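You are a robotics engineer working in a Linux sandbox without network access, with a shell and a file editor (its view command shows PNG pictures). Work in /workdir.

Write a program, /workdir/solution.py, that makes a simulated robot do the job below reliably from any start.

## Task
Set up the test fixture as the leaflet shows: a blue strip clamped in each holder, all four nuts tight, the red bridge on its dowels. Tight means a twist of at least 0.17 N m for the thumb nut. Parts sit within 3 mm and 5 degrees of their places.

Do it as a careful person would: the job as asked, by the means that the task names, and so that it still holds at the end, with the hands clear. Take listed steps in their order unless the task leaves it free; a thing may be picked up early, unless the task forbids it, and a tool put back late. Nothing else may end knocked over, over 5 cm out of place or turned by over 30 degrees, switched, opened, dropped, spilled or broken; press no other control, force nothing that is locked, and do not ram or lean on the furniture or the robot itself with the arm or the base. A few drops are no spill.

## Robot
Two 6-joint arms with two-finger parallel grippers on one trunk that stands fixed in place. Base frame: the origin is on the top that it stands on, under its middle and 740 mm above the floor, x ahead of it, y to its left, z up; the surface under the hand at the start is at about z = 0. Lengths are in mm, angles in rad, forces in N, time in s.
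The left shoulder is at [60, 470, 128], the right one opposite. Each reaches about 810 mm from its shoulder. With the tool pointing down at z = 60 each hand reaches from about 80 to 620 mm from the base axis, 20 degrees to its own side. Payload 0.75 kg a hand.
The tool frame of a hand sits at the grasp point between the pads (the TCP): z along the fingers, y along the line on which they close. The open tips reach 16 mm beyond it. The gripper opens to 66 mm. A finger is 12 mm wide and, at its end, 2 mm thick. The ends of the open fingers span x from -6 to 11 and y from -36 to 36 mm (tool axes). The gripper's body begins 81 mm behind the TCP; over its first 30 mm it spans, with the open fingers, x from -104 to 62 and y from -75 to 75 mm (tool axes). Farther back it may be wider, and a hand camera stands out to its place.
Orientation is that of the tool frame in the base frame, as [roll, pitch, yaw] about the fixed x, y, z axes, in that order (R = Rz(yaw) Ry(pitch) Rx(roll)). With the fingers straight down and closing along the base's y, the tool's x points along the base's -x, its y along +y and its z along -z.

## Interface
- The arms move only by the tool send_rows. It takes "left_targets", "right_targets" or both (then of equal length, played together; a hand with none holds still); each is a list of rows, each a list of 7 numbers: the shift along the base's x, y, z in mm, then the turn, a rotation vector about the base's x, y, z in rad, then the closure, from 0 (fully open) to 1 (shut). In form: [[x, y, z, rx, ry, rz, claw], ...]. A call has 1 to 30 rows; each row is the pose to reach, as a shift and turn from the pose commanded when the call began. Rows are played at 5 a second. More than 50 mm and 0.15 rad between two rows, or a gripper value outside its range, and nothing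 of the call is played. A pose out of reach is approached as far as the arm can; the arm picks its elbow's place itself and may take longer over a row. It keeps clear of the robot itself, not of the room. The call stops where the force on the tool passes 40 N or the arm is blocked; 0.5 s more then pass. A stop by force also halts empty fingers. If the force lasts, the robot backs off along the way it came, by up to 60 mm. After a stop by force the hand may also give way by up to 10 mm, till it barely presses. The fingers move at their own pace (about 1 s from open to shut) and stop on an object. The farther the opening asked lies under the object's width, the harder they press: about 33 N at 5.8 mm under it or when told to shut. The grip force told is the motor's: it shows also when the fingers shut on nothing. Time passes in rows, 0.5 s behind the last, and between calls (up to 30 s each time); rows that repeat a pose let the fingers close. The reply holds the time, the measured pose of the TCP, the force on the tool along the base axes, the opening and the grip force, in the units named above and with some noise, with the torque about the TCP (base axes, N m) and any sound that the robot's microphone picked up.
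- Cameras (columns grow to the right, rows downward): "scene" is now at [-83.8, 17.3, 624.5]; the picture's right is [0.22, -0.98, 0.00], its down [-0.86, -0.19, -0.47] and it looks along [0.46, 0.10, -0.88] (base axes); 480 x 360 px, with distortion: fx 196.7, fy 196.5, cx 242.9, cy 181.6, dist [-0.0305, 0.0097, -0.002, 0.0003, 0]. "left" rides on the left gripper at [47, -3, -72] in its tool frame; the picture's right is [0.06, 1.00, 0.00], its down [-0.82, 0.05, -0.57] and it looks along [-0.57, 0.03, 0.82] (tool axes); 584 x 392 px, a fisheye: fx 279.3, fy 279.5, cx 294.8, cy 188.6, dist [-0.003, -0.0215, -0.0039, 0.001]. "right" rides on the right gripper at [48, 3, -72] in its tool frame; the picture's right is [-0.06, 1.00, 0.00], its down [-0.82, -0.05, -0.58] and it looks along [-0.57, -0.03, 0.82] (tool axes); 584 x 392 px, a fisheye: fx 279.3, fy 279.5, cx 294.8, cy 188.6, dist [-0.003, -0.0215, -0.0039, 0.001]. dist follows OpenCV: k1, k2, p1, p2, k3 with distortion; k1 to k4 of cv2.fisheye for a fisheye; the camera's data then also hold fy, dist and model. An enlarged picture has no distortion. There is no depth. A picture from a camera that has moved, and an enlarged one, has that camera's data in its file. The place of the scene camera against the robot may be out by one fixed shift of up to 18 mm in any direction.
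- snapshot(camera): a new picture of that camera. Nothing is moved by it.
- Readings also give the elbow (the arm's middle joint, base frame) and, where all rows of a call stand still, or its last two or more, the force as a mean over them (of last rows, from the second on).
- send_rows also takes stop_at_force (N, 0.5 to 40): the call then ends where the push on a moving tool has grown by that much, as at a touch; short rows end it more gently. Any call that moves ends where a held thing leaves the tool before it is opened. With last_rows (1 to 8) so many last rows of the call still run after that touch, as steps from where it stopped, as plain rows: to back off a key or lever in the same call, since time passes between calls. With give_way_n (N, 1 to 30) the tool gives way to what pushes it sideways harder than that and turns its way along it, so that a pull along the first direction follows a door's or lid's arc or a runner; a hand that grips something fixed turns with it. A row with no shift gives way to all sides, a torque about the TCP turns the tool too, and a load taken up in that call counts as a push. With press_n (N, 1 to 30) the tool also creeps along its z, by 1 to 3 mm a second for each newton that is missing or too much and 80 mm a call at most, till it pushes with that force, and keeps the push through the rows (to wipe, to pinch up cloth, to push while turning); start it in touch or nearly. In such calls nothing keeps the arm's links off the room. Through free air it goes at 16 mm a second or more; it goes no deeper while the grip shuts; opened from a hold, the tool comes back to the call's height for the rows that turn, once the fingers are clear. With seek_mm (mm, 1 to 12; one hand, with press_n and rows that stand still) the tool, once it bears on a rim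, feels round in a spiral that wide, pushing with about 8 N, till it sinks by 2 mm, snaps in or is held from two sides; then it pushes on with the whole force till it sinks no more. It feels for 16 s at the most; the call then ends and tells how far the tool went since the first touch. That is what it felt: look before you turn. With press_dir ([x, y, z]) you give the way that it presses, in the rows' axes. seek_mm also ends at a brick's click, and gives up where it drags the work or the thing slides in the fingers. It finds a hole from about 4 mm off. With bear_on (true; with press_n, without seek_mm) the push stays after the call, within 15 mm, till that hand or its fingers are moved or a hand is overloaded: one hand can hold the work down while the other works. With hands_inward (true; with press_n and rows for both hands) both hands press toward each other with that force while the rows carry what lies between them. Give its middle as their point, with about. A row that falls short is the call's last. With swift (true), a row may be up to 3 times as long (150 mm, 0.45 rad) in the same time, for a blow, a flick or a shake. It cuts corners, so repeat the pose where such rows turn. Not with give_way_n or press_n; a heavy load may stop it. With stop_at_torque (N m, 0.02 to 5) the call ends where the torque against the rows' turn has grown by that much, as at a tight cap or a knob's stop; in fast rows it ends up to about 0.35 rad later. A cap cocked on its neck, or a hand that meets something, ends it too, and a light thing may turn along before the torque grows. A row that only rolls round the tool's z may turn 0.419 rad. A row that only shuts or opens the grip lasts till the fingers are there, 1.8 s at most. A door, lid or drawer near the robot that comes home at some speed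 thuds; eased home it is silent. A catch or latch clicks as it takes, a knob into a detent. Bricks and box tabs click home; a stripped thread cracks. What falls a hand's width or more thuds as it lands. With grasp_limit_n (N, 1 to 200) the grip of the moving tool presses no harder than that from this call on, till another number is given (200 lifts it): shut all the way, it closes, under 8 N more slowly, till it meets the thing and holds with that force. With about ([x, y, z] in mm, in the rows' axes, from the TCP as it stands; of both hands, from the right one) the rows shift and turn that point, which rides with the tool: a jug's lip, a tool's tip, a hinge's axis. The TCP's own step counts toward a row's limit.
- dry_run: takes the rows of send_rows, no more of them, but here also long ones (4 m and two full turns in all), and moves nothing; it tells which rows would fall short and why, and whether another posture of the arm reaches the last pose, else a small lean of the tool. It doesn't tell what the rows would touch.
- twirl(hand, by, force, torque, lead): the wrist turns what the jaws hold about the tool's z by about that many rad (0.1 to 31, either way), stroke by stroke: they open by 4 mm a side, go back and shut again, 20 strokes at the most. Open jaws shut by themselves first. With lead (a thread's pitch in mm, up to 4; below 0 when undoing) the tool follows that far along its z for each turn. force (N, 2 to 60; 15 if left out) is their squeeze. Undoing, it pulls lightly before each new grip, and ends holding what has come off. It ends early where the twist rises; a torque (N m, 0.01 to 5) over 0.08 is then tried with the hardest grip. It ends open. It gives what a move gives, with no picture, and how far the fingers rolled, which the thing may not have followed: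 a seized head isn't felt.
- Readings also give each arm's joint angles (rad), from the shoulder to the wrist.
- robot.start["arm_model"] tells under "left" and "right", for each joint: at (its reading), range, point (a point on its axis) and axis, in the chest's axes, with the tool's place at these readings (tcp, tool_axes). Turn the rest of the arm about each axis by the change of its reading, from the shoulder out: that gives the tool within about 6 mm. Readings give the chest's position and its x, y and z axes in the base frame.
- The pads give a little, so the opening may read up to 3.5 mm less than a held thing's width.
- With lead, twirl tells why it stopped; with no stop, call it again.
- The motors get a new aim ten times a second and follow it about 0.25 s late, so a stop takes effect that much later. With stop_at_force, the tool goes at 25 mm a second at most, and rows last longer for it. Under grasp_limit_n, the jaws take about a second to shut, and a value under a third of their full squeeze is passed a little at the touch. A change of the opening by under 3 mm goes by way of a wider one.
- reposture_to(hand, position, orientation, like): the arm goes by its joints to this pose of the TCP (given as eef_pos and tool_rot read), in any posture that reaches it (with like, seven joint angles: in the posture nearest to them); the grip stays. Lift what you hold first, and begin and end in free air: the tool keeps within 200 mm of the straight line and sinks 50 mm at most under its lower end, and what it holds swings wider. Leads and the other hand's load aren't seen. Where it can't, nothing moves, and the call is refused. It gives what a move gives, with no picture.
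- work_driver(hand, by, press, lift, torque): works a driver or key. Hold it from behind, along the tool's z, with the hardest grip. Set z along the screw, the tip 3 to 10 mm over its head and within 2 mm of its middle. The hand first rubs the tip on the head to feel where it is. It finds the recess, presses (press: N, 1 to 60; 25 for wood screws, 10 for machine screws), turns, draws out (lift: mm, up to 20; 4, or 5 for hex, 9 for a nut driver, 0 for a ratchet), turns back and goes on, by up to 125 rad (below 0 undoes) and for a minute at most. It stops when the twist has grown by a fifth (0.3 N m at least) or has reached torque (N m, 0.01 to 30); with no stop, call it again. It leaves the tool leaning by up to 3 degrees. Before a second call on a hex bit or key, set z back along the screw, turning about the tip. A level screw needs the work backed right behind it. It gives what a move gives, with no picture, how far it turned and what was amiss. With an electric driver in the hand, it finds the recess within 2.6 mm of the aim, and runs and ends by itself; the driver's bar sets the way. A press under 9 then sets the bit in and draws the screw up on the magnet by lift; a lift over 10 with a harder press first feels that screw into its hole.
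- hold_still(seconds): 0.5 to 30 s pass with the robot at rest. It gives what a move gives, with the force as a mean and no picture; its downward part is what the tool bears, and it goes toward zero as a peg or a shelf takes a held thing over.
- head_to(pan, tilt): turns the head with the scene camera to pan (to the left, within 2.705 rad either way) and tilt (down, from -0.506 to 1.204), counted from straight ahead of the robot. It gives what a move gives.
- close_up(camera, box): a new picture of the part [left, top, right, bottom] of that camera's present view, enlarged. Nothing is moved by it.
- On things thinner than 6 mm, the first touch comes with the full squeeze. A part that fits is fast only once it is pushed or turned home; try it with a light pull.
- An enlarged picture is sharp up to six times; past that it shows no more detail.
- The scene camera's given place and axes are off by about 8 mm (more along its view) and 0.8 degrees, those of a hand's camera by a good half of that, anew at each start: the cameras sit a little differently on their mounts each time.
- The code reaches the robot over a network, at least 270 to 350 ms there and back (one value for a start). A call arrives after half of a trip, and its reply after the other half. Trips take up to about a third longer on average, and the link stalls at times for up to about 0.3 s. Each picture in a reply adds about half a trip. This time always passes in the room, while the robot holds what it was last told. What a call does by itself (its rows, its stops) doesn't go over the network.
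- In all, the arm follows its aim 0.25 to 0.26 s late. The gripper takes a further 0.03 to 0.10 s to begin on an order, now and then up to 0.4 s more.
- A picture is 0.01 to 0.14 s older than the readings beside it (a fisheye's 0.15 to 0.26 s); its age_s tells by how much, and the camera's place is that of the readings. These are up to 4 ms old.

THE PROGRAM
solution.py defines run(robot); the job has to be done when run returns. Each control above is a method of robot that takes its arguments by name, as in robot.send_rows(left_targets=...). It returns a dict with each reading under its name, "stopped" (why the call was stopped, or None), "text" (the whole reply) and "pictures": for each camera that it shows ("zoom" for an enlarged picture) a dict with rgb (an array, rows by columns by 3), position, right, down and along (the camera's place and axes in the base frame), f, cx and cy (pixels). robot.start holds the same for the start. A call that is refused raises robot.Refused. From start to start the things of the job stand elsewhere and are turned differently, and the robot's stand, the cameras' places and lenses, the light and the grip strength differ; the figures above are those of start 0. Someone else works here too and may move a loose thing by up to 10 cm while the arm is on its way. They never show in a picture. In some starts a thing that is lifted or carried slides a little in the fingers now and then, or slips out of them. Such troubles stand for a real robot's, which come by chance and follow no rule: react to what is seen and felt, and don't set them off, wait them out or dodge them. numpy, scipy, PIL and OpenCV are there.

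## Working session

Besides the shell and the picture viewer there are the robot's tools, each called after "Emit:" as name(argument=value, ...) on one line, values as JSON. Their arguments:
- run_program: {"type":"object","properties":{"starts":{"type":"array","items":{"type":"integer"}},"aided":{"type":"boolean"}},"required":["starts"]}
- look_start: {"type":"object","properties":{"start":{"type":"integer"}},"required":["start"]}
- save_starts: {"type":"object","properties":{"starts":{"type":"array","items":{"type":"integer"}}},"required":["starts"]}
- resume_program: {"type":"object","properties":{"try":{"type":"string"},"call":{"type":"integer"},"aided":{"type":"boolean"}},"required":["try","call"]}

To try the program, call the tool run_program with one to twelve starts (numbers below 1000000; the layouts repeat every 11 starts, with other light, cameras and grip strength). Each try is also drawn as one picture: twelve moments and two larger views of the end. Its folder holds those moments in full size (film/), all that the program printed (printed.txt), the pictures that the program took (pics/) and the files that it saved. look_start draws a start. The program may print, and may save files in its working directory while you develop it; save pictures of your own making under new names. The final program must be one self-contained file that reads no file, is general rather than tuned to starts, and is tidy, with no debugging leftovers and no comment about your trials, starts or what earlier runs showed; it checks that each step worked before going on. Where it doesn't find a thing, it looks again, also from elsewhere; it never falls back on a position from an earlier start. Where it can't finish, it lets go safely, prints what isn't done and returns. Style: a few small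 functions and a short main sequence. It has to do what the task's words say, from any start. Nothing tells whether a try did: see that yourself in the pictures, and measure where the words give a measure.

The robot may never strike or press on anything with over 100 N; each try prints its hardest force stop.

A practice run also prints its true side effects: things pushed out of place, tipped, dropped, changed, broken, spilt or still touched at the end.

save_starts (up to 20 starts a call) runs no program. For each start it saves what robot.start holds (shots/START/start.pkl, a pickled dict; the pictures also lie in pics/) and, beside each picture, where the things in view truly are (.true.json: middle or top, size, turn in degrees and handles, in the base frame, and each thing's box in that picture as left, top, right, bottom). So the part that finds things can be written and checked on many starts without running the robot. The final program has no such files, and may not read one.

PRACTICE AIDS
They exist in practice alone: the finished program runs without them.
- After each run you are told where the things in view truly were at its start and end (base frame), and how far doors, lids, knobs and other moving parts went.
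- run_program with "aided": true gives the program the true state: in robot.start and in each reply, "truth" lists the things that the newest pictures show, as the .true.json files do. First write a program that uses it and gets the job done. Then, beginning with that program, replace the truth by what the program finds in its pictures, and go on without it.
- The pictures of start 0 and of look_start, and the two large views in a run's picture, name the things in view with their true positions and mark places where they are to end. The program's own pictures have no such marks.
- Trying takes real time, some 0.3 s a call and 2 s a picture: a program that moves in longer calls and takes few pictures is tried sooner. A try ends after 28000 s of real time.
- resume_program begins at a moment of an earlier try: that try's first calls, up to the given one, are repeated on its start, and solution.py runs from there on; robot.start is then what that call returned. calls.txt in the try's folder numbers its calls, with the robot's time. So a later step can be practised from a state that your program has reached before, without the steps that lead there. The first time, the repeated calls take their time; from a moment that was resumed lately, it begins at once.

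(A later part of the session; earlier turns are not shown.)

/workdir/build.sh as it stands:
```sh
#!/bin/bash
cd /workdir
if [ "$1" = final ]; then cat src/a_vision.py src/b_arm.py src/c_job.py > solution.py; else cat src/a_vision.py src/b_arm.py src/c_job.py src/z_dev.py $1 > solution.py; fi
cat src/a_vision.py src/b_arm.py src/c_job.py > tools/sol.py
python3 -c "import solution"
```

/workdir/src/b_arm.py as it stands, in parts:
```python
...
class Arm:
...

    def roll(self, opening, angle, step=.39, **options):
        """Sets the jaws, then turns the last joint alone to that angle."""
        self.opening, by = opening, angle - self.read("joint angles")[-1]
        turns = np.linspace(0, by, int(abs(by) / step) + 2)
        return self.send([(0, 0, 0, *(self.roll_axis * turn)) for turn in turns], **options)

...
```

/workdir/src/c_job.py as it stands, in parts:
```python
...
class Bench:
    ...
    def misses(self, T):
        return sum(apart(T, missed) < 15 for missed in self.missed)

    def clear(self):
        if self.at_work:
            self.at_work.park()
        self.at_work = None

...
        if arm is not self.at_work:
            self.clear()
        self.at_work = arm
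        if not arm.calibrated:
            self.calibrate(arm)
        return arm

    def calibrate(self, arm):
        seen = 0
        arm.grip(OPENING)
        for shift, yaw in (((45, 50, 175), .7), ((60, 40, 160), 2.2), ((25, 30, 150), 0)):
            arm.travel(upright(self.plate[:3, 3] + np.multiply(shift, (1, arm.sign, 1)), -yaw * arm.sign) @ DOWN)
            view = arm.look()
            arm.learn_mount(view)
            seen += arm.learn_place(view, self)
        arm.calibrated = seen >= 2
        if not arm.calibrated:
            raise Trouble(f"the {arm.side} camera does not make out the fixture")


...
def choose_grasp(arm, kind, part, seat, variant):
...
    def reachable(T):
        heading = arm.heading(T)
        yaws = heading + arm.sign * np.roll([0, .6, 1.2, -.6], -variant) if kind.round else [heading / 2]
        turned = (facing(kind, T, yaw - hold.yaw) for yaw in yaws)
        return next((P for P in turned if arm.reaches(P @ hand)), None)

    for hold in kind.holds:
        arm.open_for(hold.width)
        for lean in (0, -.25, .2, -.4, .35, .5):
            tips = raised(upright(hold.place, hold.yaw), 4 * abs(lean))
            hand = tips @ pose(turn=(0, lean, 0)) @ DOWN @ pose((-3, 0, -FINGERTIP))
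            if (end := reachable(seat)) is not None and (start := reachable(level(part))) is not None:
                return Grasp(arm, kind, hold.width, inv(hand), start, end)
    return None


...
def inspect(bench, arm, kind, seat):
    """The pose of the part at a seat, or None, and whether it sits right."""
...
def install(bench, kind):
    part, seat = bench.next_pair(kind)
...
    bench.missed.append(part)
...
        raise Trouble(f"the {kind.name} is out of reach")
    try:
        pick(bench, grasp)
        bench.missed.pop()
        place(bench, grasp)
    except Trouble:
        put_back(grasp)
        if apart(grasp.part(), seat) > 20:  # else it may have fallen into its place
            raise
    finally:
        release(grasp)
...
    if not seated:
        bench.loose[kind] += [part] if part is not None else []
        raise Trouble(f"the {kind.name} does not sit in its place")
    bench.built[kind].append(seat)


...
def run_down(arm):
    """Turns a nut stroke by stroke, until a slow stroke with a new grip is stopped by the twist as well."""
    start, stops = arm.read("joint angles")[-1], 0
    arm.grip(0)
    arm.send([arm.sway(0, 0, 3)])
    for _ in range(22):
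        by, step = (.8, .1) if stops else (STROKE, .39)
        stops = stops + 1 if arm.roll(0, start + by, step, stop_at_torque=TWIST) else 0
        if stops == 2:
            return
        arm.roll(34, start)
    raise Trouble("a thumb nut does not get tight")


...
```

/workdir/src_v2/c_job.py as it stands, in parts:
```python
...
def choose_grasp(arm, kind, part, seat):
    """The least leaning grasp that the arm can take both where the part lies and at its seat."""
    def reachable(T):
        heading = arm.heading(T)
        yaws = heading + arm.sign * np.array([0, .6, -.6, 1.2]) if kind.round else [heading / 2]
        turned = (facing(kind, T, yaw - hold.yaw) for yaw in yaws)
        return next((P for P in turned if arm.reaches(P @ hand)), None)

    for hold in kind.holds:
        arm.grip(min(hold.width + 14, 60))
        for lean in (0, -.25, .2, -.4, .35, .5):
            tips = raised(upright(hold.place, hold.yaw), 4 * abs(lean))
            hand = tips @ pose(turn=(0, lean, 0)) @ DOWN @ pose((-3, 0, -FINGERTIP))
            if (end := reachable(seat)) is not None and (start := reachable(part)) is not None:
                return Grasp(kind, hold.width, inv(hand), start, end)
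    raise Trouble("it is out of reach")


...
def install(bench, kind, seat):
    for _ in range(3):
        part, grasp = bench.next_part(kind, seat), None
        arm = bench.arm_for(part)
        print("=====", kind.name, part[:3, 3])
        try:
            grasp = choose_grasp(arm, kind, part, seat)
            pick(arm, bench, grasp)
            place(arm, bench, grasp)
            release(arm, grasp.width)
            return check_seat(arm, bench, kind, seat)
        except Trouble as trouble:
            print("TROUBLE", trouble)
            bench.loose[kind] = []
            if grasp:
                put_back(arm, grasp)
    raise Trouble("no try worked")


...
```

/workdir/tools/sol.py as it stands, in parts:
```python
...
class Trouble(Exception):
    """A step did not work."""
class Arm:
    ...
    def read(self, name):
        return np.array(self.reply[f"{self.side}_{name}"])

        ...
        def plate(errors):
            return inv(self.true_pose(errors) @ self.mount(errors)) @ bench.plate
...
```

```bash
cd /workdir && cat > tools/ed.py <<'E'
def sub(p,pairs):
    s=open(p).read()
    for a,b in pairs:
        assert s.count(a)==1,(p,a,s.count(a))
        s=s.replace(a,b)
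    open(p,'w').write(s)
def between(p,a,b):
    s=open(p).read(); i=s.index(a)
    return s[i:s.index(b,i)] if b else s[i:]
E
PYTHONPATH=tools python3 - <<'E'
from ed import *
J='src/c_job.py'
sub(J,[
(between(J,'    def arm_for','    def calibrate'),'''    def arm_for(self, T, other=False):
        """The arm on that side of the plate (or the other one), calibrated and with the bench to itself."""
        arm = self.arms[int(T[1, 3] > self.plate[1, 3]) ^ other]
        if arm is not self.at_work:
            self.clear()
        self.at_work = arm
        if not arm.calibrated:
            self.calibrate(arm)
        return arm

'''),
('''    """The least leaning grasp that the arm can take both where the part lies and at its seat."""''',
 '''    """The least leaning grasp that the arm can take both where the part lies and at its seat, if any."""'''),
('''    raise Trouble(f"the {kind.name} is out of reach")
''','''    return None
'''),
('''    arm = bench.arm_for(part)
    bench.missed.append(part)
    grasp = choose_grasp(arm, kind, part, seat, bench.misses(part) - 1)
''','''    grasps = (choose_grasp(bench.arm_for(part, other), kind, part, seat, bench.misses(part)) for other in (False, True))
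    grasp = next(filter(None, grasps), None)
    bench.missed.append(part)
    if not grasp:
        raise Trouble(f"the {kind.name} is out of reach")
'''),
('''    part, seated = inspect(bench, arm, kind, seat)''','''    part, seated = inspect(bench, grasp.arm, kind, seat)'''),
])
E
./build.sh && sed -i 's/for y in (-150,-200,250,300)\[/for y in (250,300,-150,-200)[/' tools/mock.py && time python3 tools/mock.py | cut -c1-150; mkdir -p /tmp/mk && cd /tmp/mk && python3 /workdir/tools/mock.py solution 2>&1 | grep -E "Traceback|Error|^p |END" | head
```

```text
Traceback (most recent call last):
AssertionError
END 429 calls 5.682152518 s cpu
p 0 calls 332
Traceback (most recent call last):
AssertionError
END 993 calls 12.433440296 s cpu
p 0.004 calls 434
Traceback (most recent call last):
AssertionErrorTraceback (most recent call last):
  File "/workdir/tools/mock.py", line 53, in <module>
    S.run(rob); print('p',p,'calls',rob.n)
    ~~~~~^^^^^
  File "/workdir/tools/sol.py", line 914, in run
    persist(step, bench, what)
    ~~~~~~~^^^^^^^^^^^^^^^^^^^
  File "/workdir/tools/sol.py", line 897, in persist
    return step(*arguments)
  File "/workdir/tools/sol.py", line 886, in tighten
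    run_down(arm)
    ~~~~~~~~^^^^^
  File "/workdir/tools/sol.py", line 868, in run_down
    arm.roll(34, start)
    ~~~~~~~~^^^^^^^^^^^
  File "/workdir/tools/sol.py", line 496, in roll
    return self.send([(0, 0, 0, *(self.roll_axis * turn)) for turn in turns], **options)
           ~~~~~~~~~^^^^^^^^^^^^^^^^^^^^^^^^^^^^^^^^^^^^^^^^^^^^^^^^^^^^^^^^^^^^^^^^^^^^
  File "/workdir/tools/sol.py", line 461, in send
    self.command(self.robot.send_rows, **self.targets([*rows, rows[-1]]), **options)
    ~~~~~~~~~~~~^^^^^^^^^^^^^^^^^^^^^^^^^^^^^^^^^^^^^^^^^^^^^^^^^^^^^^^^^^^^^^^^^^^^
  File "/workdir/tools/sol.py", line 455, in command
    self.reply = control(**arguments)
                 ~~~~~~~^^^^^^^^^^^^^
  File "/workdir/tools/mock.py", line 20, in send_rows
    s.n+=1; h='left' if 'left_targets' in k else 'right'; rows=np.array(k[h+'_targets']); assert 1<=len(rows)<=30 and rows.shape[1]==7
                                                                                                 ^^^^^^^^^^^^^^^^^^^^^^^^^^^^^^^^^^^^^
AssertionError

real	0m5.566s
user	0m5.724s
sys	0m0.031s
```

```bash
cd /workdir && PYTHONPATH=tools python3 - <<'E'
from ed import *
sub('src/b_arm.py',[
('''    def roll(self''','''    def rolled(self):
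        """The last joint's angle, counted about the tool's z."""
        return self.read("joint angles")[-1] * (self.axes[-1] @ self.tool[:3, 2])

    def roll(self'''),
('''angle - self.read("joint angles")[-1]''','''angle - self.rolled()'''),
])
sub('src/c_job.py',[('''arm.read("joint angles")[-1], 0''','''arm.rolled(), 0''')])
E
./build.sh && time python3 tools/mock.py | cut -c1-150; cd /tmp/mk && python3 /workdir/tools/mock.py solution 2>&1 | grep -E "Traceback|Error|^p |END" | head -4
```

```text
p 0 calls 446
p 0.004 calls 626
p 0.004 calls 487
p 0.004 calls 538
p 0.004 calls 533
Stopped: no. Not done: fit a clamp disc, fit a clamp disc, fit a thumb nut, fit a thumb nut, fit a thumb nut, fit a thumb nut, tighten a thumb nut, ti
p 0.02 calls 782
END 562 calls 9.399606317 s cpu
p 0 calls 446
END 1344 calls 21.735426424 s cpu
p 0.004 calls 626
real	1m2.792s
user	1m0.622s
sys	0m0.078s
```

Emit:
run_program(starts=[22,23,24,25,26,27,28,29,30,31,32])

```text
start 22: the program ran to its end; ended at 1393 s after 733 calls; force stops 0; side effects: none; picture: runs/014_start22/film.png
truly, at the start (base frame, mm): strip holder middle [24.0, 239.0, 11.0], turned -65.0 degrees; test strip middle [177.0, 303.0, 21.0], turned -97.0 degrees; clamp disc middle [80.0, -131.0, 9.0], turned -92.0 degrees; clamp disc middle [79.0, -191.0, 9.0], turned -92.0 degrees; strip holder middle [-8.0, 336.0, 11.0], turned -93.0 degrees; test strip middle [171.0, 253.0, 21.0], turned -97.0 degrees; clamp disc middle [77.0, -251.0, 9.0], turned -92.0 degrees; clamp disc middle [76.0, -311.0, 9.0], turned -92.0 degrees; shadow bridge middle [213.0, -145.0, 23.0], turned -105.0 degrees; thumb nut middle [14.0, -130.0, 12.0], turned -92.0 degrees; thumb nut middle [13.0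, -189.0, 12.0], turned -92.0 degrees; thumb nut middle [11.0, -249.0, 12.0], turned -92.0 degrees; thumb nut middle [10.0, -309.0, 12.0], turned -92.0 degrees; strip carton middle [540.0, 560.0, 23.0], turned -83.0 degrees; strip rest middle [174.0, 278.0, 10.0], turned -97.0 degrees; gear carton middle [540.0, 820.0, 35.0], turned -97.0 degrees
truly, at the end (base frame, mm): strip holder middle [129.0, -8.0, 55.0], turned -90.0 degrees; test strip middle [129.0, 101.0, 40.0], turned -90.0 degrees; clamp disc middle [180.0, 102.0, 46.0], turned -100.0 degrees; clamp disc middle [80.0, 103.0, 46.0], turned -90.0 degrees; strip holder middle [130.0, 101.0, 33.0], turned -90.0 degrees; test strip middle [129.0, -9.0, 62.0], turned -90.0 degrees; clamp disc middle [180.0, -8.0, 68.0], turned -102.0 degrees; clamp disc middle [79.0, -8.0, 68.0], turned -88.0 degrees; shadow bridge middle [130.0, 102.0, 37.0], turned -90.0 degrees; thumb nut middle [180.0, 102.0, 58.0], turned -146.0 degrees; thumb nut middle [80.0, 102.0, 58.0], turned -138.0 degrees; thumb nut middle [180.0, -8.0, 80.0], turned -148.0 degrees; thumb nut middle [80.0, -8.0, 80.0], turned -153.0 degrees; strip rest middle [174.0, 278.0, 10.0], turned -97.0 degrees; clamp tray middle [46.0, -220.0, 5.0], turned -92.0 degrees; strip carton middle [540.0, 560.0, 23.0], turned -83.0 degrees

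start 23: the program ran to its end; ended at 1783 s after 984 calls; force stops 1, the hardest at 40 N; side effects: none; picture: runs/014_start23/film.png
truly, at the start (base frame, mm): strip holder middle [200.0, -183.0, 11.0], turned 82.0 degrees; test strip middle [63.0, -218.0, 21.0], turned 84.0 degrees; clamp disc middle [192.0, 196.0, 9.0], turned 94.0 degrees; clamp disc middle [188.0, 255.0, 9.0], turned 94.0 degrees; strip holder middle [255.0, -273.0, 11.0], turned 74.0 degrees; test strip middle [68.0, -168.0, 21.0], turned 84.0 degrees; clamp disc middle [184.0, 315.0, 9.0], turned 94.0 degrees; clamp disc middle [180.0, 375.0, 9.0], turned 94.0 degrees; shadow bridge middle [17.0, 239.0, 23.0], turned 123.0 degrees; thumb nut middle [258.0, 200.0, 12.0], turned 94.0 degrees; thumb nut middle [254.0, 260.0, 12.0], turned 94.0 degrees; thumb nut middle [250.0, 320.0, 12.0], turned 94.0 degrees; thumb nut middle [246.0, 379.0, 12.0], turned 94.0 degrees; clamp tray middle [218.0, 287.0, 5.0], turned 94.0 degrees
truly, at the end (base frame, mm): strip holder middle [120.0, 59.0, 55.0], turned 90.0 degrees; test strip middle [121.0, -51.0, 40.0], turned 90.0 degrees; clamp disc middle [70.0, -52.0, 46.0], turned 74.0 degrees; clamp disc middle [170.0, -52.0, 46.0], turned 75.0 degrees; strip holder middle [120.0, -51.0, 33.0], turned 90.0 degrees; test strip middle [120.0, 59.0, 62.0], turned 90.0 degrees; clamp disc middle [70.0, 57.0, 68.0], turned 52.0 degrees; clamp disc middle [170.0, 58.0, 68.0], turned 58.0 degrees; shadow bridge middle [17.0, 239.0, 23.0], turned 123.0 degrees; thumb nut middle [70.0, -52.0, 58.0], turned 24.0 degrees; thumb nut middle [170.0, -52.0, 58.0], turned 29.0 degrees; thumb nut middle [70.0, 58.0, 80.0], turned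 7.0 degrees; thumb nut middle [170.0, 58.0, 86.0], turned 60.0 degrees; clamp tray middle [213.0, 277.0, 5.0], turned 94.0 degrees; strip rest middle [66.0, -193.0, 10.0], turned 84.0 degrees

start 24: the program ran to its end; ended at 1466 s after 786 calls; force stops 0; side effects: none; picture: runs/014_start24/film.png
truly, at the start (base frame, mm): strip holder middle [178.0, -186.0, 11.0], turned 89.0 degrees; test strip middle [30.0, -234.0, 21.0], turned 113.0 degrees; clamp disc middle [186.0, 206.0, 9.0], turned 84.0 degrees; clamp disc middle [192.0, 265.0, 9.0], turned 84.0 degrees; strip holder middle [261.0, -269.0, 11.0], turned 86.0 degrees; test strip middle [10.0, -188.0, 21.0], turned 113.0 degrees; clamp disc middle [198.0, 325.0, 9.0], turned 84.0 degrees; clamp disc middle [205.0, 385.0, 9.0], turned 84.0 degrees; shadow bridge middle [-36.0, 119.0, 23.0], turned 71.0 degrees; thumb nut middle [251.0, 199.0, 12.0], turned 84.0 degrees; thumb nut middle [258.0, 258.0, 12.0], turned 84.0 degrees; thumb nut middle [264.0, 318.0, 12.0], turned 84.0 degrees; thumb nut middle [270.0, 378.0, 12.0], turned 84.0 degrees; clamp tray middle [227.0, 292.0, 5.0], turned 84.0 degrees
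truly, at the end (base frame, mm): strip holder middle [120.0, 57.0, 55.0], turned 90.0 degrees; test strip middle [120.0, -51.0, 40.0], turned 90.0 degrees; clamp disc middle [70.0, -52.0, 46.0], turned 59.0 degrees; clamp disc middle [170.0, -52.0, 46.0], turned 60.0 degrees; strip holder middle [121.0, -51.0, 33.0], turned 90.0 degrees; test strip middle [119.0, 57.0, 62.0], turned 90.0 degrees; clamp disc middle [70.0, 57.0, 68.0], turned 43.0 degrees; clamp disc middle [170.0, 57.0, 68.0], turned 33.0 degrees; shadow bridge middle [120.0, -52.0, 37.0], turned 90.0 degrees; thumb nut middle [70.0, -52.0, 58.0], turned 17.0 degrees; thumb nut middle [170.0, -52.0, 58.0], turned 21.0 degrees; thumb nut middle [70.0, 58.0, 80.0], turned 11.0 degrees; thumb nut middle [170.0, 58.0, 80.0], turned 3.0 degrees; clamp tray middle [227.0, 292.0, 5.0], turned 84.0 degrees; strip rest middle [27.0, -211.0, 10.0], turned 112.0 degrees

start 25: the program ran to its end; ended at 1615 s after 916 calls; force stops 2, the hardest at 50 N; side effects: none; picture: runs/014_start25/film.png
truly, at the start (base frame, mm): strip holder middle [10.0, 230.0, 11.0], turned -69.0 degrees; test strip middle [232.0, 276.0, 21.0], turned -115.0 degrees; clamp disc middle [68.0, -143.0, 9.0], turned -72.0 degrees; clamp disc middle [86.0, -200.0, 9.0], turned -72.0 degrees; strip holder middle [18.0, 319.0, 11.0], turned -74.0 degrees; test strip middle [211.0, 230.0, 21.0], turned -115.0 degrees; clamp disc middle [104.0, -257.0, 9.0], turned -72.0 degrees; clamp disc middle [123.0, -314.0, 9.0], turned -72.0 degrees; shadow bridge middle [256.0, -154.0, 23.0], turned -77.0 degrees; thumb nut middle [5.0, -163.0, 12.0], turned -72.0 degrees; thumb nut middle [23.0, -220.0, 12.0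], turned -72.0 degrees; thumb nut middle [42.0, -277.0, 12.0], turned -72.0 degrees; thumb nut middle [60.0, -334.0, 12.0], turned -72.0 degrees; strip rest middle [221.0, 253.0, 10.0], turned -115.0 degrees; strip carton middle [540.0, 560.0, 23.0], turned -83.0 degrees
truly, at the end (base frame, mm): strip holder middle [129.0, -8.0, 55.0], turned -90.0 degrees; test strip middle [129.0, 102.0, 40.0], turned -90.0 degrees; clamp disc middle [180.0, 101.0, 46.0], turned -85.0 degrees; clamp disc middle [80.0, 103.0, 46.0], turned -70.0 degrees; strip holder middle [129.0, 102.0, 33.0], turned -90.0 degrees; test strip middle [125.0, -9.0, 65.0], turned -90.0 degrees; clamp disc middle [180.0, -8.0, 68.0], turned -75.0 degrees; clamp disc middle [79.0, -8.0, 70.0], turned -129.0 degrees; shadow bridge middle [130.0, 102.0, 37.0], turned -90.0 degrees; thumb nut middle [180.0, 102.0, 58.0], turned -126.0 degrees; thumb nut middle [80.0, 102.0, 58.0], turned -115.0 degrees; thumb nut middle [180.0, -8.0, 80.0], turned -116.0 degrees; thumb nut middle [80.0, -8.0, 82.0], turned -132.0 degrees; strip rest middle [221.0, 253.0, 10.0], turned -115.0 degrees; clamp tray middle [72.0, -242.0, 5.0], turned -72.0 degrees; leaflet middle [434.0, 93.0, 133.0], turned -94.0 degrees

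start 26: the program ran to its end; ended at 643 s after 374 calls; force stops 2, the hardest at 44 N; side effects: none; picture: runs/014_start26/film.png
truly, at the start (base frame, mm): strip holder middle [46.0, 222.0, 11.0], turned -80.0 degrees; test strip middle [233.0, 303.0, 21.0], turned -91.0 degrees; clamp disc middle [113.0, -145.0, 9.0], turned -95.0 degrees; clamp disc middle [108.0, -205.0, 9.0], turned -95.0 degrees; strip holder middle [73.0, 308.0, 11.0], turned -92.0 degrees; test strip middle [232.0, 253.0, 21.0], turned -91.0 degrees; clamp disc middle [103.0, -265.0, 9.0], turned -95.0 degrees; clamp disc middle [99.0, -324.0, 9.0], turned -95.0 degrees; shadow bridge middle [262.0, -155.0, 23.0], turned -95.0 degrees; thumb nut middle [47.0, -140.0, 12.0], turned -95.0 degrees; thumb nut middle [42.0, -199.0, 12.0], turned -95.0 degrees; thumb nut middle [38.0, -259.0, 12.0], turned -95.0 degrees; thumb nut middle [33.0, -319.0, 12.0], turned -95.0 degrees; strip rest middle [233.0, 278.0, 10.0], turned -91.0 degrees; strip carton middle [540.0, 560.0, 23.0], turned -83.0 degrees; clamp tray middle [74.0, -232.0, 5.0], turned -95.0 degrees
truly, at the end (base frame, mm): strip holder middle [130.0, -9.0, 55.0], turned -90.0 degrees; test strip middle [133.0, 149.0, 43.0], turned 87.0 degrees; clamp disc middle [113.0, -145.0, 9.0], turned -95.0 degrees; clamp disc middle [108.0, -205.0, 9.0], turned -95.0 degrees; strip holder middle [134.0, 152.0, 32.0], turned -93.0 degrees; test strip middle [130.0, -9.0, 62.0], turned -90.0 degrees; clamp disc middle [103.0, -265.0, 9.0], turned -95.0 degrees; clamp disc middle [99.0, -324.0, 9.0], turned -95.0 degrees; shadow bridge middle [262.0, -155.0, 23.0], turned -95.0 degrees; thumb nut middle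 [47.0, -140.0, 12.0], turned -95.0 degrees; thumb nut middle [42.0, -199.0, 12.0], turned -95.0 degrees; thumb nut middle [38.0, -259.0, 12.0], turned -95.0 degrees; thumb nut middle [33.0, -319.0, 12.0], turned -95.0 degrees; strip rest middle [233.0, 278.0, 10.0], turned -91.0 degrees; clamp tray middle [74.0, -232.0, 5.0], turned -95.0 degrees; strip carton middle [540.0, 560.0, 23.0], turned -83.0 degrees

start 27: the program ran to its end; ended at 1386 s after 746 calls; force stops 0; side effects: none; picture: runs/014_start27/film.png
truly, at the start (base frame, mm): strip holder middle [76.0, 223.0, 11.0], turned -59.0 degrees; test strip middle [270.0, 318.0, 21.0], turned -112.0 degrees; clamp disc middle [115.0, -139.0, 9.0], turned -96.0 degrees; clamp disc middle [109.0, -199.0, 9.0], turned -96.0 degrees; strip holder middle [71.0, 344.0, 11.0], turned -77.0 degrees; test strip middle [251.0, 272.0, 21.0], turned -112.0 degrees; clamp disc middle [103.0, -258.0, 9.0], turned -96.0 degrees; clamp disc middle [97.0, -318.0, 9.0], turned -96.0 degrees; shadow bridge middle [194.0, -219.0, 23.0], turned -92.0 degrees; thumb nut middle [50.0, -132.0, 12.0], turned -96.0 degrees; thumb nut middle [44.0, -192.0, 12.0], turned -96.0 degrees; thumb nut middle [38.0, -252.0, 12.0], turned -96.0 degrees; thumb nut middle [32.0, -312.0, 12.0], turned -96.0 degrees; strip rest middle [260.0, 295.0, 10.0], turned -112.0 degrees; strip carton middle [540.0, 560.0, 23.0], turned -83.0 degrees
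truly, at the end (base frame, mm): strip holder middle [130.0, -8.0, 55.0], turned -90.0 degrees; test strip middle [129.0, 102.0, 40.0], turned -89.0 degrees; clamp disc middle [180.0, 103.0, 46.0], turned -95.0 degrees; clamp disc middle [80.0, 102.0, 46.0], turned -84.0 degrees; strip holder middle [129.0, 102.0, 33.0], turned -89.0 degrees; test strip middle [129.0, -8.0, 62.0], turned -90.0 degrees; clamp disc middle [180.0, -7.0, 68.0], turned -93.0 degrees; clamp disc middle [80.0, -8.0, 68.0], turned -80.0 degrees; shadow bridge middle [130.0, 102.0, 37.0], turned -90.0 degrees; thumb nut middle [180.0, 102.0, 58.0], turned -138.0 degrees; thumb nut middle [80.0, 102.0, 58.0], turned -137.0 degrees; thumb nut middle [180.0, -8.0, 80.0], turned -141.0 degrees; thumb nut middle [80.0, -8.0, 80.0], turned -142.0 degrees; strip rest middle [260.0, 295.0, 10.0], turned -112.0 degrees; clamp tray middle [75.0, -225.0, 5.0], turned -96.0 degrees; strip carton middle [540.0, 560.0, 23.0], turned -83.0 degrees

start 28: the program ran to its end; ended at 1574 s after 914 calls; force stops 0; side effects: none; picture: runs/014_start28/film.png
truly, at the start (base frame, mm): strip holder middle [-6.0, 250.0, 11.0], turned -98.0 degrees; test strip middle [212.0, 339.0, 21.0], turned -102.0 degrees; clamp disc middle [81.0, -144.0, 9.0], turned -93.0 degrees; clamp disc middle [77.0, -204.0, 9.0], turned -93.0 degrees; strip holder middle [36.0, 353.0, 11.0], turned -82.0 degrees; test strip middle [202.0, 290.0, 21.0], turned -102.0 degrees; clamp disc middle [74.0, -263.0, 9.0], turned -93.0 degrees; clamp disc middle [71.0, -323.0, 9.0], turned -93.0 degrees; shadow bridge middle [197.0, -170.0, 23.0], turned -61.0 degrees; thumb nut middle [15.0, -140.0, 12.0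], turned -93.0 degrees; thumb nut middle [11.0, -200.0, 12.0], turned -93.0 degrees; thumb nut middle [8.0, -260.0, 12.0], turned -93.0 degrees; thumb nut middle [5.0, -320.0, 12.0], turned -93.0 degrees; strip carton middle [540.0, 560.0, 23.0], turned -83.0 degrees; strip rest middle [207.0, 315.0, 10.0], turned -102.0 degrees; gear carton middle [540.0, 820.0, 35.0], turned -97.0 degrees
truly, at the end (base frame, mm): strip holder middle [130.0, -9.0, 55.0], turned -90.0 degrees; test strip middle [129.0, 102.0, 40.0], turned -90.0 degrees; clamp disc middle [180.0, 102.0, 46.0], turned -102.0 degrees; clamp disc middle [80.0, 103.0, 46.0], turned -97.0 degrees; strip holder middle [130.0, 102.0, 33.0], turned -90.0 degrees; test strip middle [130.0, -9.0, 62.0], turned -90.0 degrees; clamp disc middle [180.0, -8.0, 68.0], turned -105.0 degrees; clamp disc middle [80.0, -9.0, 68.0], turned -100.0 degrees; shadow bridge middle [130.0, 102.0, 37.0], turned -90.0 degrees; thumb nut middle [180.0, 102.0, 58.0], turned -148.0 degrees; thumb nut middle [80.0, 102.0, 58.0], turned -134.0 degrees; thumb nut middle [180.0, -8.0, 80.0], turned -157.0 degrees; thumb nut middle [80.0, -8.0, 80.0], turned -74.0 degrees; strip rest middle [207.0, 315.0, 10.0], turned -102.0 degrees; clamp tray middle [49.0, -230.0, 5.0], turned -93.0 degrees; strip carton middle [540.0, 560.0, 23.0], turned -83.0 degrees

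start 29: the program ran to its end; ended at 1391 s after 786 calls; force stops 0; side effects: none; picture: runs/014_start29/film.png
truly, at the start (base frame, mm): strip holder middle [68.0, 234.0, 11.0], turned -65.0 degrees; test strip middle [247.0, 287.0, 21.0], turned -85.0 degrees; clamp disc middle [104.0, -129.0, 9.0], turned -97.0 degrees; clamp disc middle [97.0, -188.0, 9.0], turned -97.0 degrees; strip holder middle [75.0, 331.0, 11.0], turned -74.0 degrees; test strip middle [252.0, 237.0, 21.0], turned -85.0 degrees; clamp disc middle [89.0, -248.0, 9.0], turned -97.0 degrees; clamp disc middle [82.0, -307.0, 9.0], turned -97.0 degrees; shadow bridge middle [248.0, -201.0, 23.0], turned -86.0 degrees; thumb nut middle [38.0, -121.0, 12.0], turned -97.0 degrees; thumb nut middle [31.0, -180.0, 12.0], turned -97.0 degrees; thumb nut middle [24.0, -240.0, 12.0], turned -97.0 degrees; thumb nut middle [17.0, -300.0, 12.0], turned -97.0 degrees; strip carton middle [540.0, 560.0, 23.0], turned -83.0 degrees; strip rest middle [249.0, 262.0, 10.0], turned -85.0 degrees; gear carton middle [540.0, 820.0, 35.0], turned -97.0 degrees
truly, at the end (base frame, mm): strip holder middle [129.0, -8.0, 55.0], turned -91.0 degrees; test strip middle [129.0, 102.0, 40.0], turned -90.0 degrees; clamp disc middle [180.0, 103.0, 46.0], turned -102.0 degrees; clamp disc middle [80.0, 103.0, 46.0], turned -92.0 degrees; strip holder middle [129.0, 102.0, 33.0], turned -90.0 degrees; test strip middle [129.0, -8.0, 62.0], turned -91.0 degrees; clamp disc middle [180.0, -7.0, 68.0], turned -98.0 degrees; clamp disc middle [80.0, -7.0, 68.0], turned -125.0 degrees; shadow bridge middle [130.0, 102.0, 37.0], turned -90.0 degrees; thumb nut middle [180.0, 102.0,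 58.0], turned -149.0 degrees; thumb nut middle [80.0, 102.0, 58.0], turned -147.0 degrees; thumb nut middle [180.0, -8.0, 80.0], turned -148.0 degrees; thumb nut middle [80.0, -8.0, 80.0], turned -145.0 degrees; strip rest middle [249.0, 262.0, 10.0], turned -85.0 degrees; clamp tray middle [61.0, -214.0, 5.0], turned -97.0 degrees; strip carton middle [540.0, 560.0, 23.0], turned -83.0 degrees

start 30: the program ran to its end; ended at 1372 s after 821 calls; force stops 1, the hardest at 68 N; side effects: none; picture: runs/014_start30/film.png
truly, at the start (base frame, mm): strip holder middle [205.0, -198.0, 11.0], turned 75.0 degrees; test strip middle [-13.0, -260.0, 21.0], turned 104.0 degrees; clamp disc middle [184.0, 193.0, 9.0], turned 83.0 degrees; clamp disc middle [191.0, 253.0, 9.0], turned 83.0 degrees; strip holder middle [223.0, -300.0, 11.0], turned 68.0 degrees; test strip middle [-25.0, -212.0, 21.0], turned 104.0 degrees; clamp disc middle [199.0, 312.0, 9.0], turned 83.0 degrees; clamp disc middle [206.0, 372.0, 9.0], turned 83.0 degrees; shadow bridge middle [-27.0, 116.0, 23.0], turned 106.0 degrees; thumb nut middle [249.0, 185.0, 12.0], turned 83.0 degrees; thumb nut middle [257.0, 244.0, 12.0], turned 83.0 degrees; thumb nut middle [264.0, 304.0, 12.0], turned 83.0 degrees; thumb nut middle [272.0, 364.0, 12.0], turned 83.0 degrees; clamp tray middle [227.0, 278.0, 5.0], turned 83.0 degrees
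truly, at the end (base frame, mm):

start 31: the program ran to its end; ended at 1647 s after 1122 calls; force stops 2, the hardest at 58 N; side effects: none; picture: runs/014_start31/film.png
truly, at the start (base frame, mm): strip holder middle [15.0, 227.0, 11.0], turned -105.0 degrees; test strip middle [174.0, 298.0, 21.0], turned -97.0 degrees; clamp disc middle [78.0, -170.0, 9.0], turned -97.0 degrees; clamp disc middle [71.0, -230.0, 9.0], turned -97.0 degrees; strip holder middle [9.0, 316.0, 11.0], turned -93.0 degrees; test strip middle [168.0, 248.0, 21.0], turned -97.0 degrees; clamp disc middle [64.0, -289.0, 9.0], turned -97.0 degrees; clamp disc middle [57.0, -349.0, 9.0], turned -97.0 degrees; shadow bridge middle [167.0, -151.0, 23.0], turned -81.0 degrees; thumb nut middle [13.0, -162.0, 12.0], turned -97.0 degrees; thumb nut middle [6.0, -222.0, 12.0], turned -97.0 degrees; thumb nut middle [-1.0, -282.0, 12.0], turned -97.0 degrees; thumb nut middle [-9.0, -341.0, 12.0], turned -97.0 degrees; strip carton middle [540.0, 560.0, 23.0], turned -83.0 degrees; leaflet middle [430.0, 155.0, 133.0], turned -95.0 degrees; strip rest middle [171.0, 273.0, 10.0], turned -97.0 degrees
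truly, at the end (base frame, mm): strip holder middle [130.0, -9.0, 55.0], turned -90.0 degrees; test strip middle [130.0, 101.0, 40.0], turned -90.0 degrees; clamp disc middle [180.0, 101.0, 46.0], turned -109.0 degrees; clamp disc middle [80.0, 102.0, 46.0], turned -97.0 degrees; strip holder middle [131.0, 101.0, 33.0], turned -90.0 degrees; test strip middle [130.0, -9.0, 62.0], turned -90.0 degrees; clamp disc middle [180.0, -8.0, 68.0], turned -112.0 degrees; clamp disc middle [80.0, -9.0, 68.0], turned -159.0 degrees; shadow bridge middle [168.0, -151.0, 23.0], turned -82.0 degrees; thumb nut middle [342.0, -157.0, 8.0], turned -148.0 degrees; thumb nut middle [80.0, -8.0, 86.0], turned -110.0 degrees; thumb nut middle [80.0, 102.0, 64.0], turned -113.0 degrees; thumb nut middle [180.0, -8.0, 86.0], turned -144.0 degrees; strip rest middle [171.0, 273.0, 10.0], turned -97.0 degrees; clamp tray middle [36.0, -256.0, 5.0], turned -97.0 degrees; strip carton middle [540.0, 560.0, 23.0], turned -83.0 degrees

start 32: the program ran to its end; ended at 617 s after 286 calls; force stops 0; side effects: none; picture: runs/014_start32/film.png
truly, at the start (base frame, mm): strip holder middle [15.0, 249.0, 11.0], turned -102.0 degrees; test strip middle [187.0, 279.0, 21.0], turned -126.0 degrees; clamp disc middle [129.0, -156.0, 9.0], turned -100.0 degrees; clamp disc middle [119.0, -215.0, 9.0], turned -100.0 degrees; strip holder middle [7.0, 337.0, 11.0], turned -75.0 degrees; test strip middle [158.0, 239.0, 21.0], turned -126.0 degrees; clamp disc middle [109.0, -274.0, 9.0], turned -100.0 degrees; clamp disc middle [99.0, -333.0, 9.0], turned -100.0 degrees; shadow bridge middle [276.0, -182.0, 23.0], turned -47.0 degrees; thumb nut middle [64.0,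 -145.0, 12.0], turned -100.0 degrees; thumb nut middle [54.0, -204.0, 12.0], turned -100.0 degrees; thumb nut middle [44.0, -263.0, 12.0], turned -100.0 degrees; thumb nut middle [34.0, -322.0, 12.0], turned -100.0 degrees; strip carton middle [540.0, 560.0, 23.0], turned -83.0 degrees; leaflet middle [403.0, 166.0, 133.0], turned -103.0 degrees; strip rest middle [172.0, 259.0, 10.0], turned -126.0 degrees
truly, at the end (base frame, mm): strip holder middle [130.0, -9.0, 55.0], turned -90.0 degrees; test strip middle [187.0, 279.0, 21.0], turned -126.0 degrees; clamp disc middle [129.0, -156.0, 9.0], turned -100.0 degrees; clamp disc middle [119.0, -215.0, 9.0], turned -100.0 degrees; strip holder middle [7.0, 337.0, 11.0], turned -75.0 degrees; test strip middle [158.0, 239.0, 21.0], turned -126.0 degrees; clamp disc middle [109.0, -274.0, 9.0], turned -100.0 degrees; clamp disc middle [99.0, -333.0, 9.0], turned -100.0 degrees; shadow bridge middle [276.0, -182.0, 23.0], turned -47.0 degrees; thumb nut middle [64.0, -145.0, 12.0], turned -100.0 degrees; thumb nut middle [54.0, -204.0, 12.0], turned -100.0 degrees; thumb nut middle [44.0, -263.0, 12.0], turned -100.0 degrees; thumb nut middle [34.0, -322.0, 12.0], turned -100.0 degrees; strip rest middle [172.0, 259.0, 10.0], turned -126.0 degrees; leaflet middle [403.0, 166.0, 133.0], turned -103.0 degrees; clamp tray middle [82.0, -239.0, 5.0], turned -100.0 degrees
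```

```bash
cd /workdir; cat > tools/story.sh <<'E'
#!/bin/bash
# short story of runs
for d in "$@"; do echo "--- $d"; awk '/^=====/{step=$4" "$5" "$6" "$7} /TROUBLE/{print "  ["step"]",$0} /> slide/{s[step]++} /^Stopped|^END|Traceback|Error/{print} END{for(k in s) print "  slides",k,s[k]}' $d/printed.txt | cut -c1-170; done
E
chmod +x tools/story.sh; tools/story.sh runs/014_*; ls runs/014_start30 | grep -v fit_
```

```text
--- runs/014_start22
END 733 calls 101.347279159 s cpu
--- runs/014_start23
  [install strip holder ] TROUBLE #63 the strip holder is not where it was
  [install thumb nut ] TROUBLE #362 the thumb nut is not where it was
  [install thumb nut ] TROUBLE #462 the thumb nut does not go down on its seat
  [install thumb nut ] TROUBLE #547 the thumb nut does not go down on its seat
  [install thumb nut ] TROUBLE #579 the thumb nut is not where it was
  [install thumb nut ] TROUBLE #613 the thumb nut does not go down on its seat
  [install thumb nut ] TROUBLE #661 the thumb nut does not go down on its seat
  [install thumb nut ] TROUBLE #710 the thumb nut does not go down on its seat
  [tighten [ 50. -58.] TROUBLE #896 stopped in row 7 (left hand): the held thing left the tool; the commanded pose is now the measured one
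  [tighten [ 50. -58.] TROUBLE #909 stopped in row 5 (left hand): the held thing left the tool; the commanded pose is now the measured one
  [tighten [ 50. -58.] TROUBLE #922 stopped in row 4 (left hand): the held thing left the tool; the commanded pose is now the measured one
  [tighten [ 50. -58.] TROUBLE #937 stopped in row 7 (left hand): the held thing left the tool; the commanded pose is now the measured one
  [tighten [ 50. -58.] TROUBLE #953 stopped in row 8 (left hand): the held thing left the tool; the commanded pose is now the measured one
  [tighten [ 50. -58.] TROUBLE #967 stopped in row 5 (left hand): the held thing left the tool; the commanded pose is now the measured one
  [tighten [ 50. -58.] TROUBLE #981 stopped in row 7 (left hand): the force on the tool passed its limit at 40 N (the readings are from after the stop); the commanded pos
Stopped: stopped in row 7 (left hand): the force on the tool passed its limit at 40 N (the readings are from after the stop); the commanded pose is now the measured one. 
END 984 calls 119.463896617 s cpu
--- runs/014_start24
  [install strip holder ] TROUBLE #18 the strip holder is not where it was
  [install strip holder ] TROUBLE #79 the strip holder is not where it was
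  [install strip  ] TROUBLE #148 stopped in row 1 (right hand): the held thing left the tool; the commanded pose is now the measured one
  [install thumb nut ] TROUBLE #420 the thumb nut is not where it was
END 786 calls 125.668655677 s cpu
--- runs/014_start25
  [install strip holder ] TROUBLE #23 stopped in row 10 (left hand): the held thing left the tool; the commanded pose is now the measured one
  [install clamp disc ] TROUBLE #382 stopped in row 2 (right hand): the force on the tool passed its limit at 49 N (the readings are from after the stop); the commanded p
  [install clamp disc ] TROUBLE #458 stopped in row 2 (right hand): the force on the tool passed its limit at 50 N (the readings are from after the stop); the commanded p
END 916 calls 120.123914425 s cpu
  slides install bridge   1
  slides install clamp disc  3
--- runs/014_start26
  [install strip  ] TROUBLE #189 the strip does not sit in its place
  [install strip  ] TROUBLE #242 stopped in row 2 (left hand): the force on the tool passed its limit at 43 N (the readings are from after the stop); the commanded pose i
  [install strip  ] TROUBLE #245 the strip does not sit in its place
  [install strip  ] TROUBLE #291 stopped in row 2 (left hand): the force on the tool passed its limit at 44 N (the readings are from after the stop); the commanded pose i
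  [install strip  ] TROUBLE #297 the strip does not sit in its place
  [install strip  ] TROUBLE #312 the strip is not where it was
  [install strip  ] TROUBLE #315 the strip does not sit in its place
  [install strip  ] TROUBLE #329 the strip is not where it was
  [install strip  ] TROUBLE #332 the strip does not sit in its place
  [install strip  ] TROUBLE #363 the strip is not where it was
  [install strip  ] TROUBLE #371 the strip is not where it was
Stopped: the strip is not where it was. Not done: fit a strip, fit a clamp disc, fit a clamp disc, fit a clamp disc, fit a clamp disc, fit a thumb nut, fit a thumb nut, f
END 374 calls 115.144867177 s cpu
  slides install strip holder  1
  slides install strip   2
--- runs/014_start27
END 746 calls 99.276535544 s cpu
--- runs/014_start28
  [install strip holder ] TROUBLE #75 the hand does not get there
  [install strip holder ] TROUBLE #111 stopped in row 6 (left hand): the held thing left the tool; the commanded pose is now the measured one
  [install clamp disc ] TROUBLE #396 stopped in row 9 (right hand): the held thing left the tool; the commanded pose is now the measured one
  [install thumb nut ] TROUBLE #559 the thumb nut does not go down on its seat
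  [install thumb nut ] TROUBLE #631 stopped in row 9 (right hand): the held thing left the tool; the commanded pose is now the measured one
END 914 calls 115.696331057 s cpu
--- runs/014_start29
  [install clamp disc ] TROUBLE #294 the clamp disc is not where it was
  [tighten [-50. 52. 56.8]] TROUBLE #617 stopped in row 10 (left hand): the held thing left the tool; the commanded pose is now the measured one
END 786 calls 103.194983359 s cpu
  slides install bridge   1
--- runs/014_start30
  [install thumb nut ] TROUBLE #390 the thumb nut is not where it was
  [install thumb nut ] TROUBLE #457 the thumb nut does not go down on its seat
  [install thumb nut ] TROUBLE #544 the thumb nut does not go down on its seat
  [install thumb nut ] TROUBLE #593 the thumb nut does not go down on its seat
  [install thumb nut ] TROUBLE #594 stopped in row 4 (left hand): the force on the tool passed its limit at 68 N (the readings are from after the stop); the commanded pos
  [install thumb nut ] TROUBLE #602 the thumb nut does not sit in its place
  [install thumb nut ] TROUBLE #616 the fingers missed the thumb nut
  [install thumb nut ] TROUBLE #648 the thumb nut does not go down on its seat
  [install thumb nut ] TROUBLE #700 the thumb nut does not go down on its seat
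  [install thumb nut ] TROUBLE #753 the thumb nut does not go down on its seat
  [install thumb nut ] TROUBLE #801 the thumb nut does not go down on its seat
Stopped: the thumb nut does not go down on its seat. Not done: fit a thumb nut, fit a thumb nut, tighten a thumb nut, tighten a thumb nut, tighten a thumb nut, tighten a 
END 821 calls 100.326069615 s cpu
  slides install strip   1
--- runs/014_start31
  [install strip holder ] TROUBLE #65 the hand does not get there
  [install clamp disc ] TROUBLE #340 the hand does not get there
  [install clamp disc ] TROUBLE #386 the clamp disc does not sit in the hand as it was taken
  [install clamp disc ] TROUBLE #440 the hand does not get there
  [install clamp disc ] TROUBLE #441 stopped in row 2 (right hand): the held thing left the tool; the commanded pose is now the measured one
  [install thumb nut ] TROUBLE #517 stopped in row 9 (right hand): the held thing left the tool; the commanded pose is now the measured one
  [install thumb nut ] TROUBLE #569 the thumb nut does not go down on its seat
  [install thumb nut ] TROUBLE #641 the thumb nut does not go down on its seat
  [install thumb nut ] TROUBLE #700 the thumb nut does not go down on its seat
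  [install thumb nut ] TROUBLE #804 stopped in row 3 (left hand): the force on the tool passed its limit at 47 N (the readings are from after the stop); the commanded pos
  [install thumb nut ] TROUBLE #858 stopped in row 15 (left hand): the force on the tool passed its limit at 58 N (the readings are from after the stop); the commanded po
  [install thumb nut ] TROUBLE #902 the thumb nut does not go down on its seat
  [install thumb nut ] TROUBLE #955 the thumb nut does not go down on its seat
  [install thumb nut ] TROUBLE #1016 the thumb nut does not go down on its seat
  [install thumb nut ] TROUBLE #1076 the thumb nut does not go down on its seat
  [install thumb nut ] TROUBLE #1106 the thumb nut is not where it was
  [install thumb nut ] TROUBLE #1119 the thumb nut is not where it was
Stopped: the thumb nut is not where it was. Not done: fit a thumb nut, tighten a thumb nut, tighten a thumb nut, tighten a thumb nut, tighten a thumb nut, fit a bridge
END 1122 calls 125.039970555 s cpu
--- runs/014_start32
  [install strip holder ] TROUBLE #71 the hand does not get there
  [install strip holder ] TROUBLE #91 the hand does not get there
  [install strip holder ] TROUBLE #126 the strip holder is not where it was
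  [install strip holder ] TROUBLE #144 the hand does not get there
  [install strip holder ] TROUBLE #190 the hand does not get there
  [install strip holder ] TROUBLE #236 the hand does not get there
  [install strip holder ] TROUBLE #282 the hand does not get there
Stopped: the hand does not get there. Not done: fit a strip holder, fit a strip, fit a strip, fit a clamp disc, fit a clamp disc, fit a clamp disc, fit a clamp disc, fit 
END 286 calls 237.831849516 s cpu
calls.txt
film
film.png
log.pkl
pics
printed.txt
solution.py
```

```bash
cd /workdir && cat > tools/seg.sh <<'E'
#!/bin/bash
# seg.sh run from to
awk -v a=$2 -v b=$3 '/^  #[0-9]+/{n=substr($1,2)+0} n>=a && n<=b' runs/$1/printed.txt | sed -e 's/  */ /g' -e 's/\[ /[/g' | cut -c1-${4:-135}
E
chmod +x tools/seg.sh; tools/seg.sh 014_start23 440 462; for s in 22 23 24 25 27 28 29 30 31; do echo -n "$s: "; awk '/^=====/{k=$6} k=="nut" && /> lower/{printf "%s ", $0}' runs/014_start$s/printed.txt | sed -e 's/> lower [0-9]* calls//g' -e 's/\[ */[/g' | grep -oE "\[[-0-9.]+ +[-0-9.]+ +[-0-9.]+" | tr -s ' ' | tr '\n' ' '; echo; done
```

```text
 #440 t742 move l [-0.5 -2.2 -17.6] -> [248.3 319.5 35.6] [-0.1 0. -37.8] F [0.4, 0.3, 6.7] -0.08 gap 38.5 
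 #441 t743 step_down l [0.2 0.3 -6. ] -> [248.1 319.3 29.7] [-0.2 0. -37.7] F [0.9, -0.4, 5.4] -0.1 gap 38.5 
 #442 t745 step_down l [0.3 0.4 -5.1] -> [247.5 319.4 23.8] [-0.3 0.2 -37.8] F [0.4, -1.2, 5.5] -0.06 gap 38.5 
 #443 t746 step_down l [0.8 0.4 -0.3] -> [247.6 320.2 23.3] [0.1 0.3 -37.2] F [-0.4, 0.6, 3.5] 0.09 gap 38.5 
 #444 t748 step_down l [0.7 -0.3 0. ] -> [248.1 319.8 23. ] [0.2 0. -37.5] F [1.5, 0.7, 4.6] 0.05 gap 38.5 
 > come_down 4 calls [-0.3 -0.01 -0.4 0.16 -0.08 0.17]
 #445 t749 grip l [0. 0. 0.] -> [248.7 319.4 22.7] [0.2 -0.1 -37.7] F [2.0, -0.7, 4.4] 0.07 gap 23.5 
 #446 t752 move l [-2.2 -1.5 117.2] -> [248.7 321.1 133.1] [0.2 1. -37.4] F [1.1, 0.1, -7.2] 0.01 gap 23.5 
 #447 t755 move l [-181.5 -259.8 1.8] -> [72.6 59.8 136.2] [-0.1 -0.6 -88.7] F [-1.0, 11.1, -3.4] 0.04 gap 23.5 
 #448 close_up left
 fit learn_place base plate score 0.63 size 3769 d [0.77 -0.74 -0.82 -0.07 -0.38 -0.19] at [119.46 2.35 -0.82]
 fit <genexpr> thumb nut score 0.73 size 340 d [0.34 -0.8 0.06 0.05 0.29 -0.09] at [72.38 62.18 117.46]
 fit <genexpr> thumb nut score 0.74 size 337 d [0.29 -0.84 0.02 -0.02 0.49 -0.15] at [72.33 62.13 117.43]
 #449 t759 move l [-3.6 -1.2 -18.8] -> [66.6 55.6 122.7] [0.3 -0.5 -89. ] F [0.6, -0.6, 5.0] 0.0 gap 23.5 
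 #450 t761 step_down l [1.4 2.7 -6.1] -> [67.8 58.5 116.7] [0.7 0.3 -89.1] F [-0.7, -2.0, 4.8] 0.04 gap 23.5 
 #451 t762 step_down l [0.4 0.3 -5.2] -> [67.8 59.2 111.7] [0.6 0.2 -88.8] F [0.5, -0.4, 5.7] 0.01 gap 23.5 
 > come_down 2 calls [-0.57 0.29 1.49 0.3 -0.33 -0.06]
 #452 close_up left
 fit learn_place base plate score 0.65 size 3905 d [0.14 0.22 -0.03 -0.03 -0.28 0.03] at [118.83 3.31 -0.03]
 fit <genexpr> thumb nut score 0.79 size 325 d [0.15 0.47 0.08 0.34 0.39 -0.03] at [68.52 61.78 92.49]
 fit <genexpr> thumb nut score 0.79 size 325 d [0.13 0.49 0.09 0.4 0.48 -0.3 ] at [68.5 61.8 92.5]
 #453 t766 step_down l [0.2 -0.4 -4.6] -> [68.1 58.9 107.6] [0.7 0.3 -88.8] F [-0.2, -0.8, 4.2] 0.04 gap 23.5 
 #454 t767 step_down l [0.1 -0.4 -1.1] -> [68.1 58.4 105.7] [0.7 0.2 -88.8] F [-0.3, 0.0, 5.8] 0.04 gap 23.5 
 > come_down 2 calls [-0.07 -0.13 -0.49 0.62 0.02 -0.04]
 #455 t769 step_down l [0. 0.1 -3. ] -> [68. 58.9 102.4] [0.6 0.3 -88.8] F [-0.1, -1.8, 4.7] 0.01 gap 23.5 
 #456 t770 step_down l [0.1 -0.2 -3. ] -> [68.1 58.1 99.6] [0.6 0.2 -88.7] F [-0.1, -1.2, 4.7] -0.02 gap 23.5 
 #457 t772 step_down l [0. 0. -3.] -> [68.1 57.8 98.2] [0.6 0.2 -88.7] F [0.2, -5.2, 12.9] -0.05 gap 23.5 
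 #458 t773 step_down l [0. 0. -3.] -> [68.1 57.6 97.8] [0.7 -0.1 -88.9] F [-0.4, -3.4, 15.2] -0.07 gap 23.5 
 #459 t775 step_down l [0. 0. -3.] -> [68.1 57.4 96.7] [0.7 -0.3 -88.9] F [-0.4, 0.4, 17.1] -0.09 gap 23.4 
 #460 t776 step_down l [0. 0. -3.] -> [68.1 56.8 95.4] [0.6 -0.6 -89. ] F [0.1, -0.1, 18.0] -0.04 gap 23.5 
 #461 t778 step_down l [0. 0. -3.] -> [68.2 56.2 94. ] [0.7 -0.8 -89. ] F [-0.4, 1.3, 19.0] -0.07 gap 23.4 
 #462 t779 lower l [0. 0. 6.] -> [68.2 56.2 94. ] [0.7 -0.8 -89. ] F [-0.1, 2.0, 8.6] 0.01 gap 23.4 
 > lower 8 calls [-0. -2.63 -4.18 -0.4 -0.04 -0.24]
TROUBLE #462 the thumb nut does not go down on its seat
22: [0.91 2.68 -1.74 [0.3 2.54 -1.48 [0.65 0.5 -0.58 [0.4 0.48 -0.28 
23: [-0.25 -1.42 -1.03 [0.04 -0.84 -0.43 [-0. -2.63 -4.18 [0.69 -0.32 -1.61 [-0.06 -0.6 -0.57 [1.14 -3.48 -9.82 [0.62 -0.56 -4.49 [0.72 -2.74 -4.95 [-0.23 -0.14 -3.73 [0.34 -2.07 -3.77 [-0.54 1.11 -1.55 [0.38 -2.18 -5.67 [-0.38 0.09 -3.93 [0.06 -0.97 -0.89 
24: [0.46 -0.49 -0.06 [0.25 -0.78 -0.04 [-0.18 -0.35 -1.33 [-0.27 0.21 -1.14 
25: [1.08 1.34 -1.53 [0.46 1.14 -0.55 [0.83 0.55 -0.88 [0.28 0.49 -0.14 
27: [1.1 0.58 -1.67 [0.12 0.72 -0.58 [0.94 0.39 -0.39 [0.17 0.3 0.05 
28: [0.33 1.83 -1.88 [0.28 1.25 -1.41 [1.12 3.15 -8.46 [-0.31 0.33 -3.95 [0.51 1.12 0.17 [-0.22 0.08 -0.06 
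29: [1.09 1.19 -1.72 [0.23 1.13 -0.58 [0.86 -0.34 -0.57 [0.21 0.42 -0.48 
30: [0.62 -0.91 -0.74 [0.93 -2.27 -8.17 [0.79 -0.84 -2.82 [0.33 -0.15 -0.29 [-0.22 -1.95 -8.59 [-1.97 1.24 -2.16 [-0.25 -2.37 -9.16 [-198.37 -312.83 68.86 [-0.37 0.64 -9.86 [-0.54 1.41 5.07 [-0.88 -2.41 -8.59 [0.87 -0.67 -2.83 [-0.75 0.74 -9.98 [-0.02 1.38 5.3 [-0.66 -1.75 -8.16 [-0.76 0.28 -3.54 
31: [0.37 2.37 -9.73 [1.23 0.65 -0.19 [-0.19 1.14 -7.99 [2.11 1.72 3.05 [-0.35 1.57 -8.79 [1.6 1.58 1.28 [-0.55 1.03 -0.05 [-0.31 2.51 -2.01 [-0.17 0.63 0.66 [-0.51 1.23 -8.04 [1.08 1.24 3.32 [-0.08 1.47 -9.73 [0.47 0.69 0.96 [-0.89 1.45 -8.13 [0.61 0.9 2.04 [-0.24 1.2 -8.03 [0.89 1.15 2.28 
```

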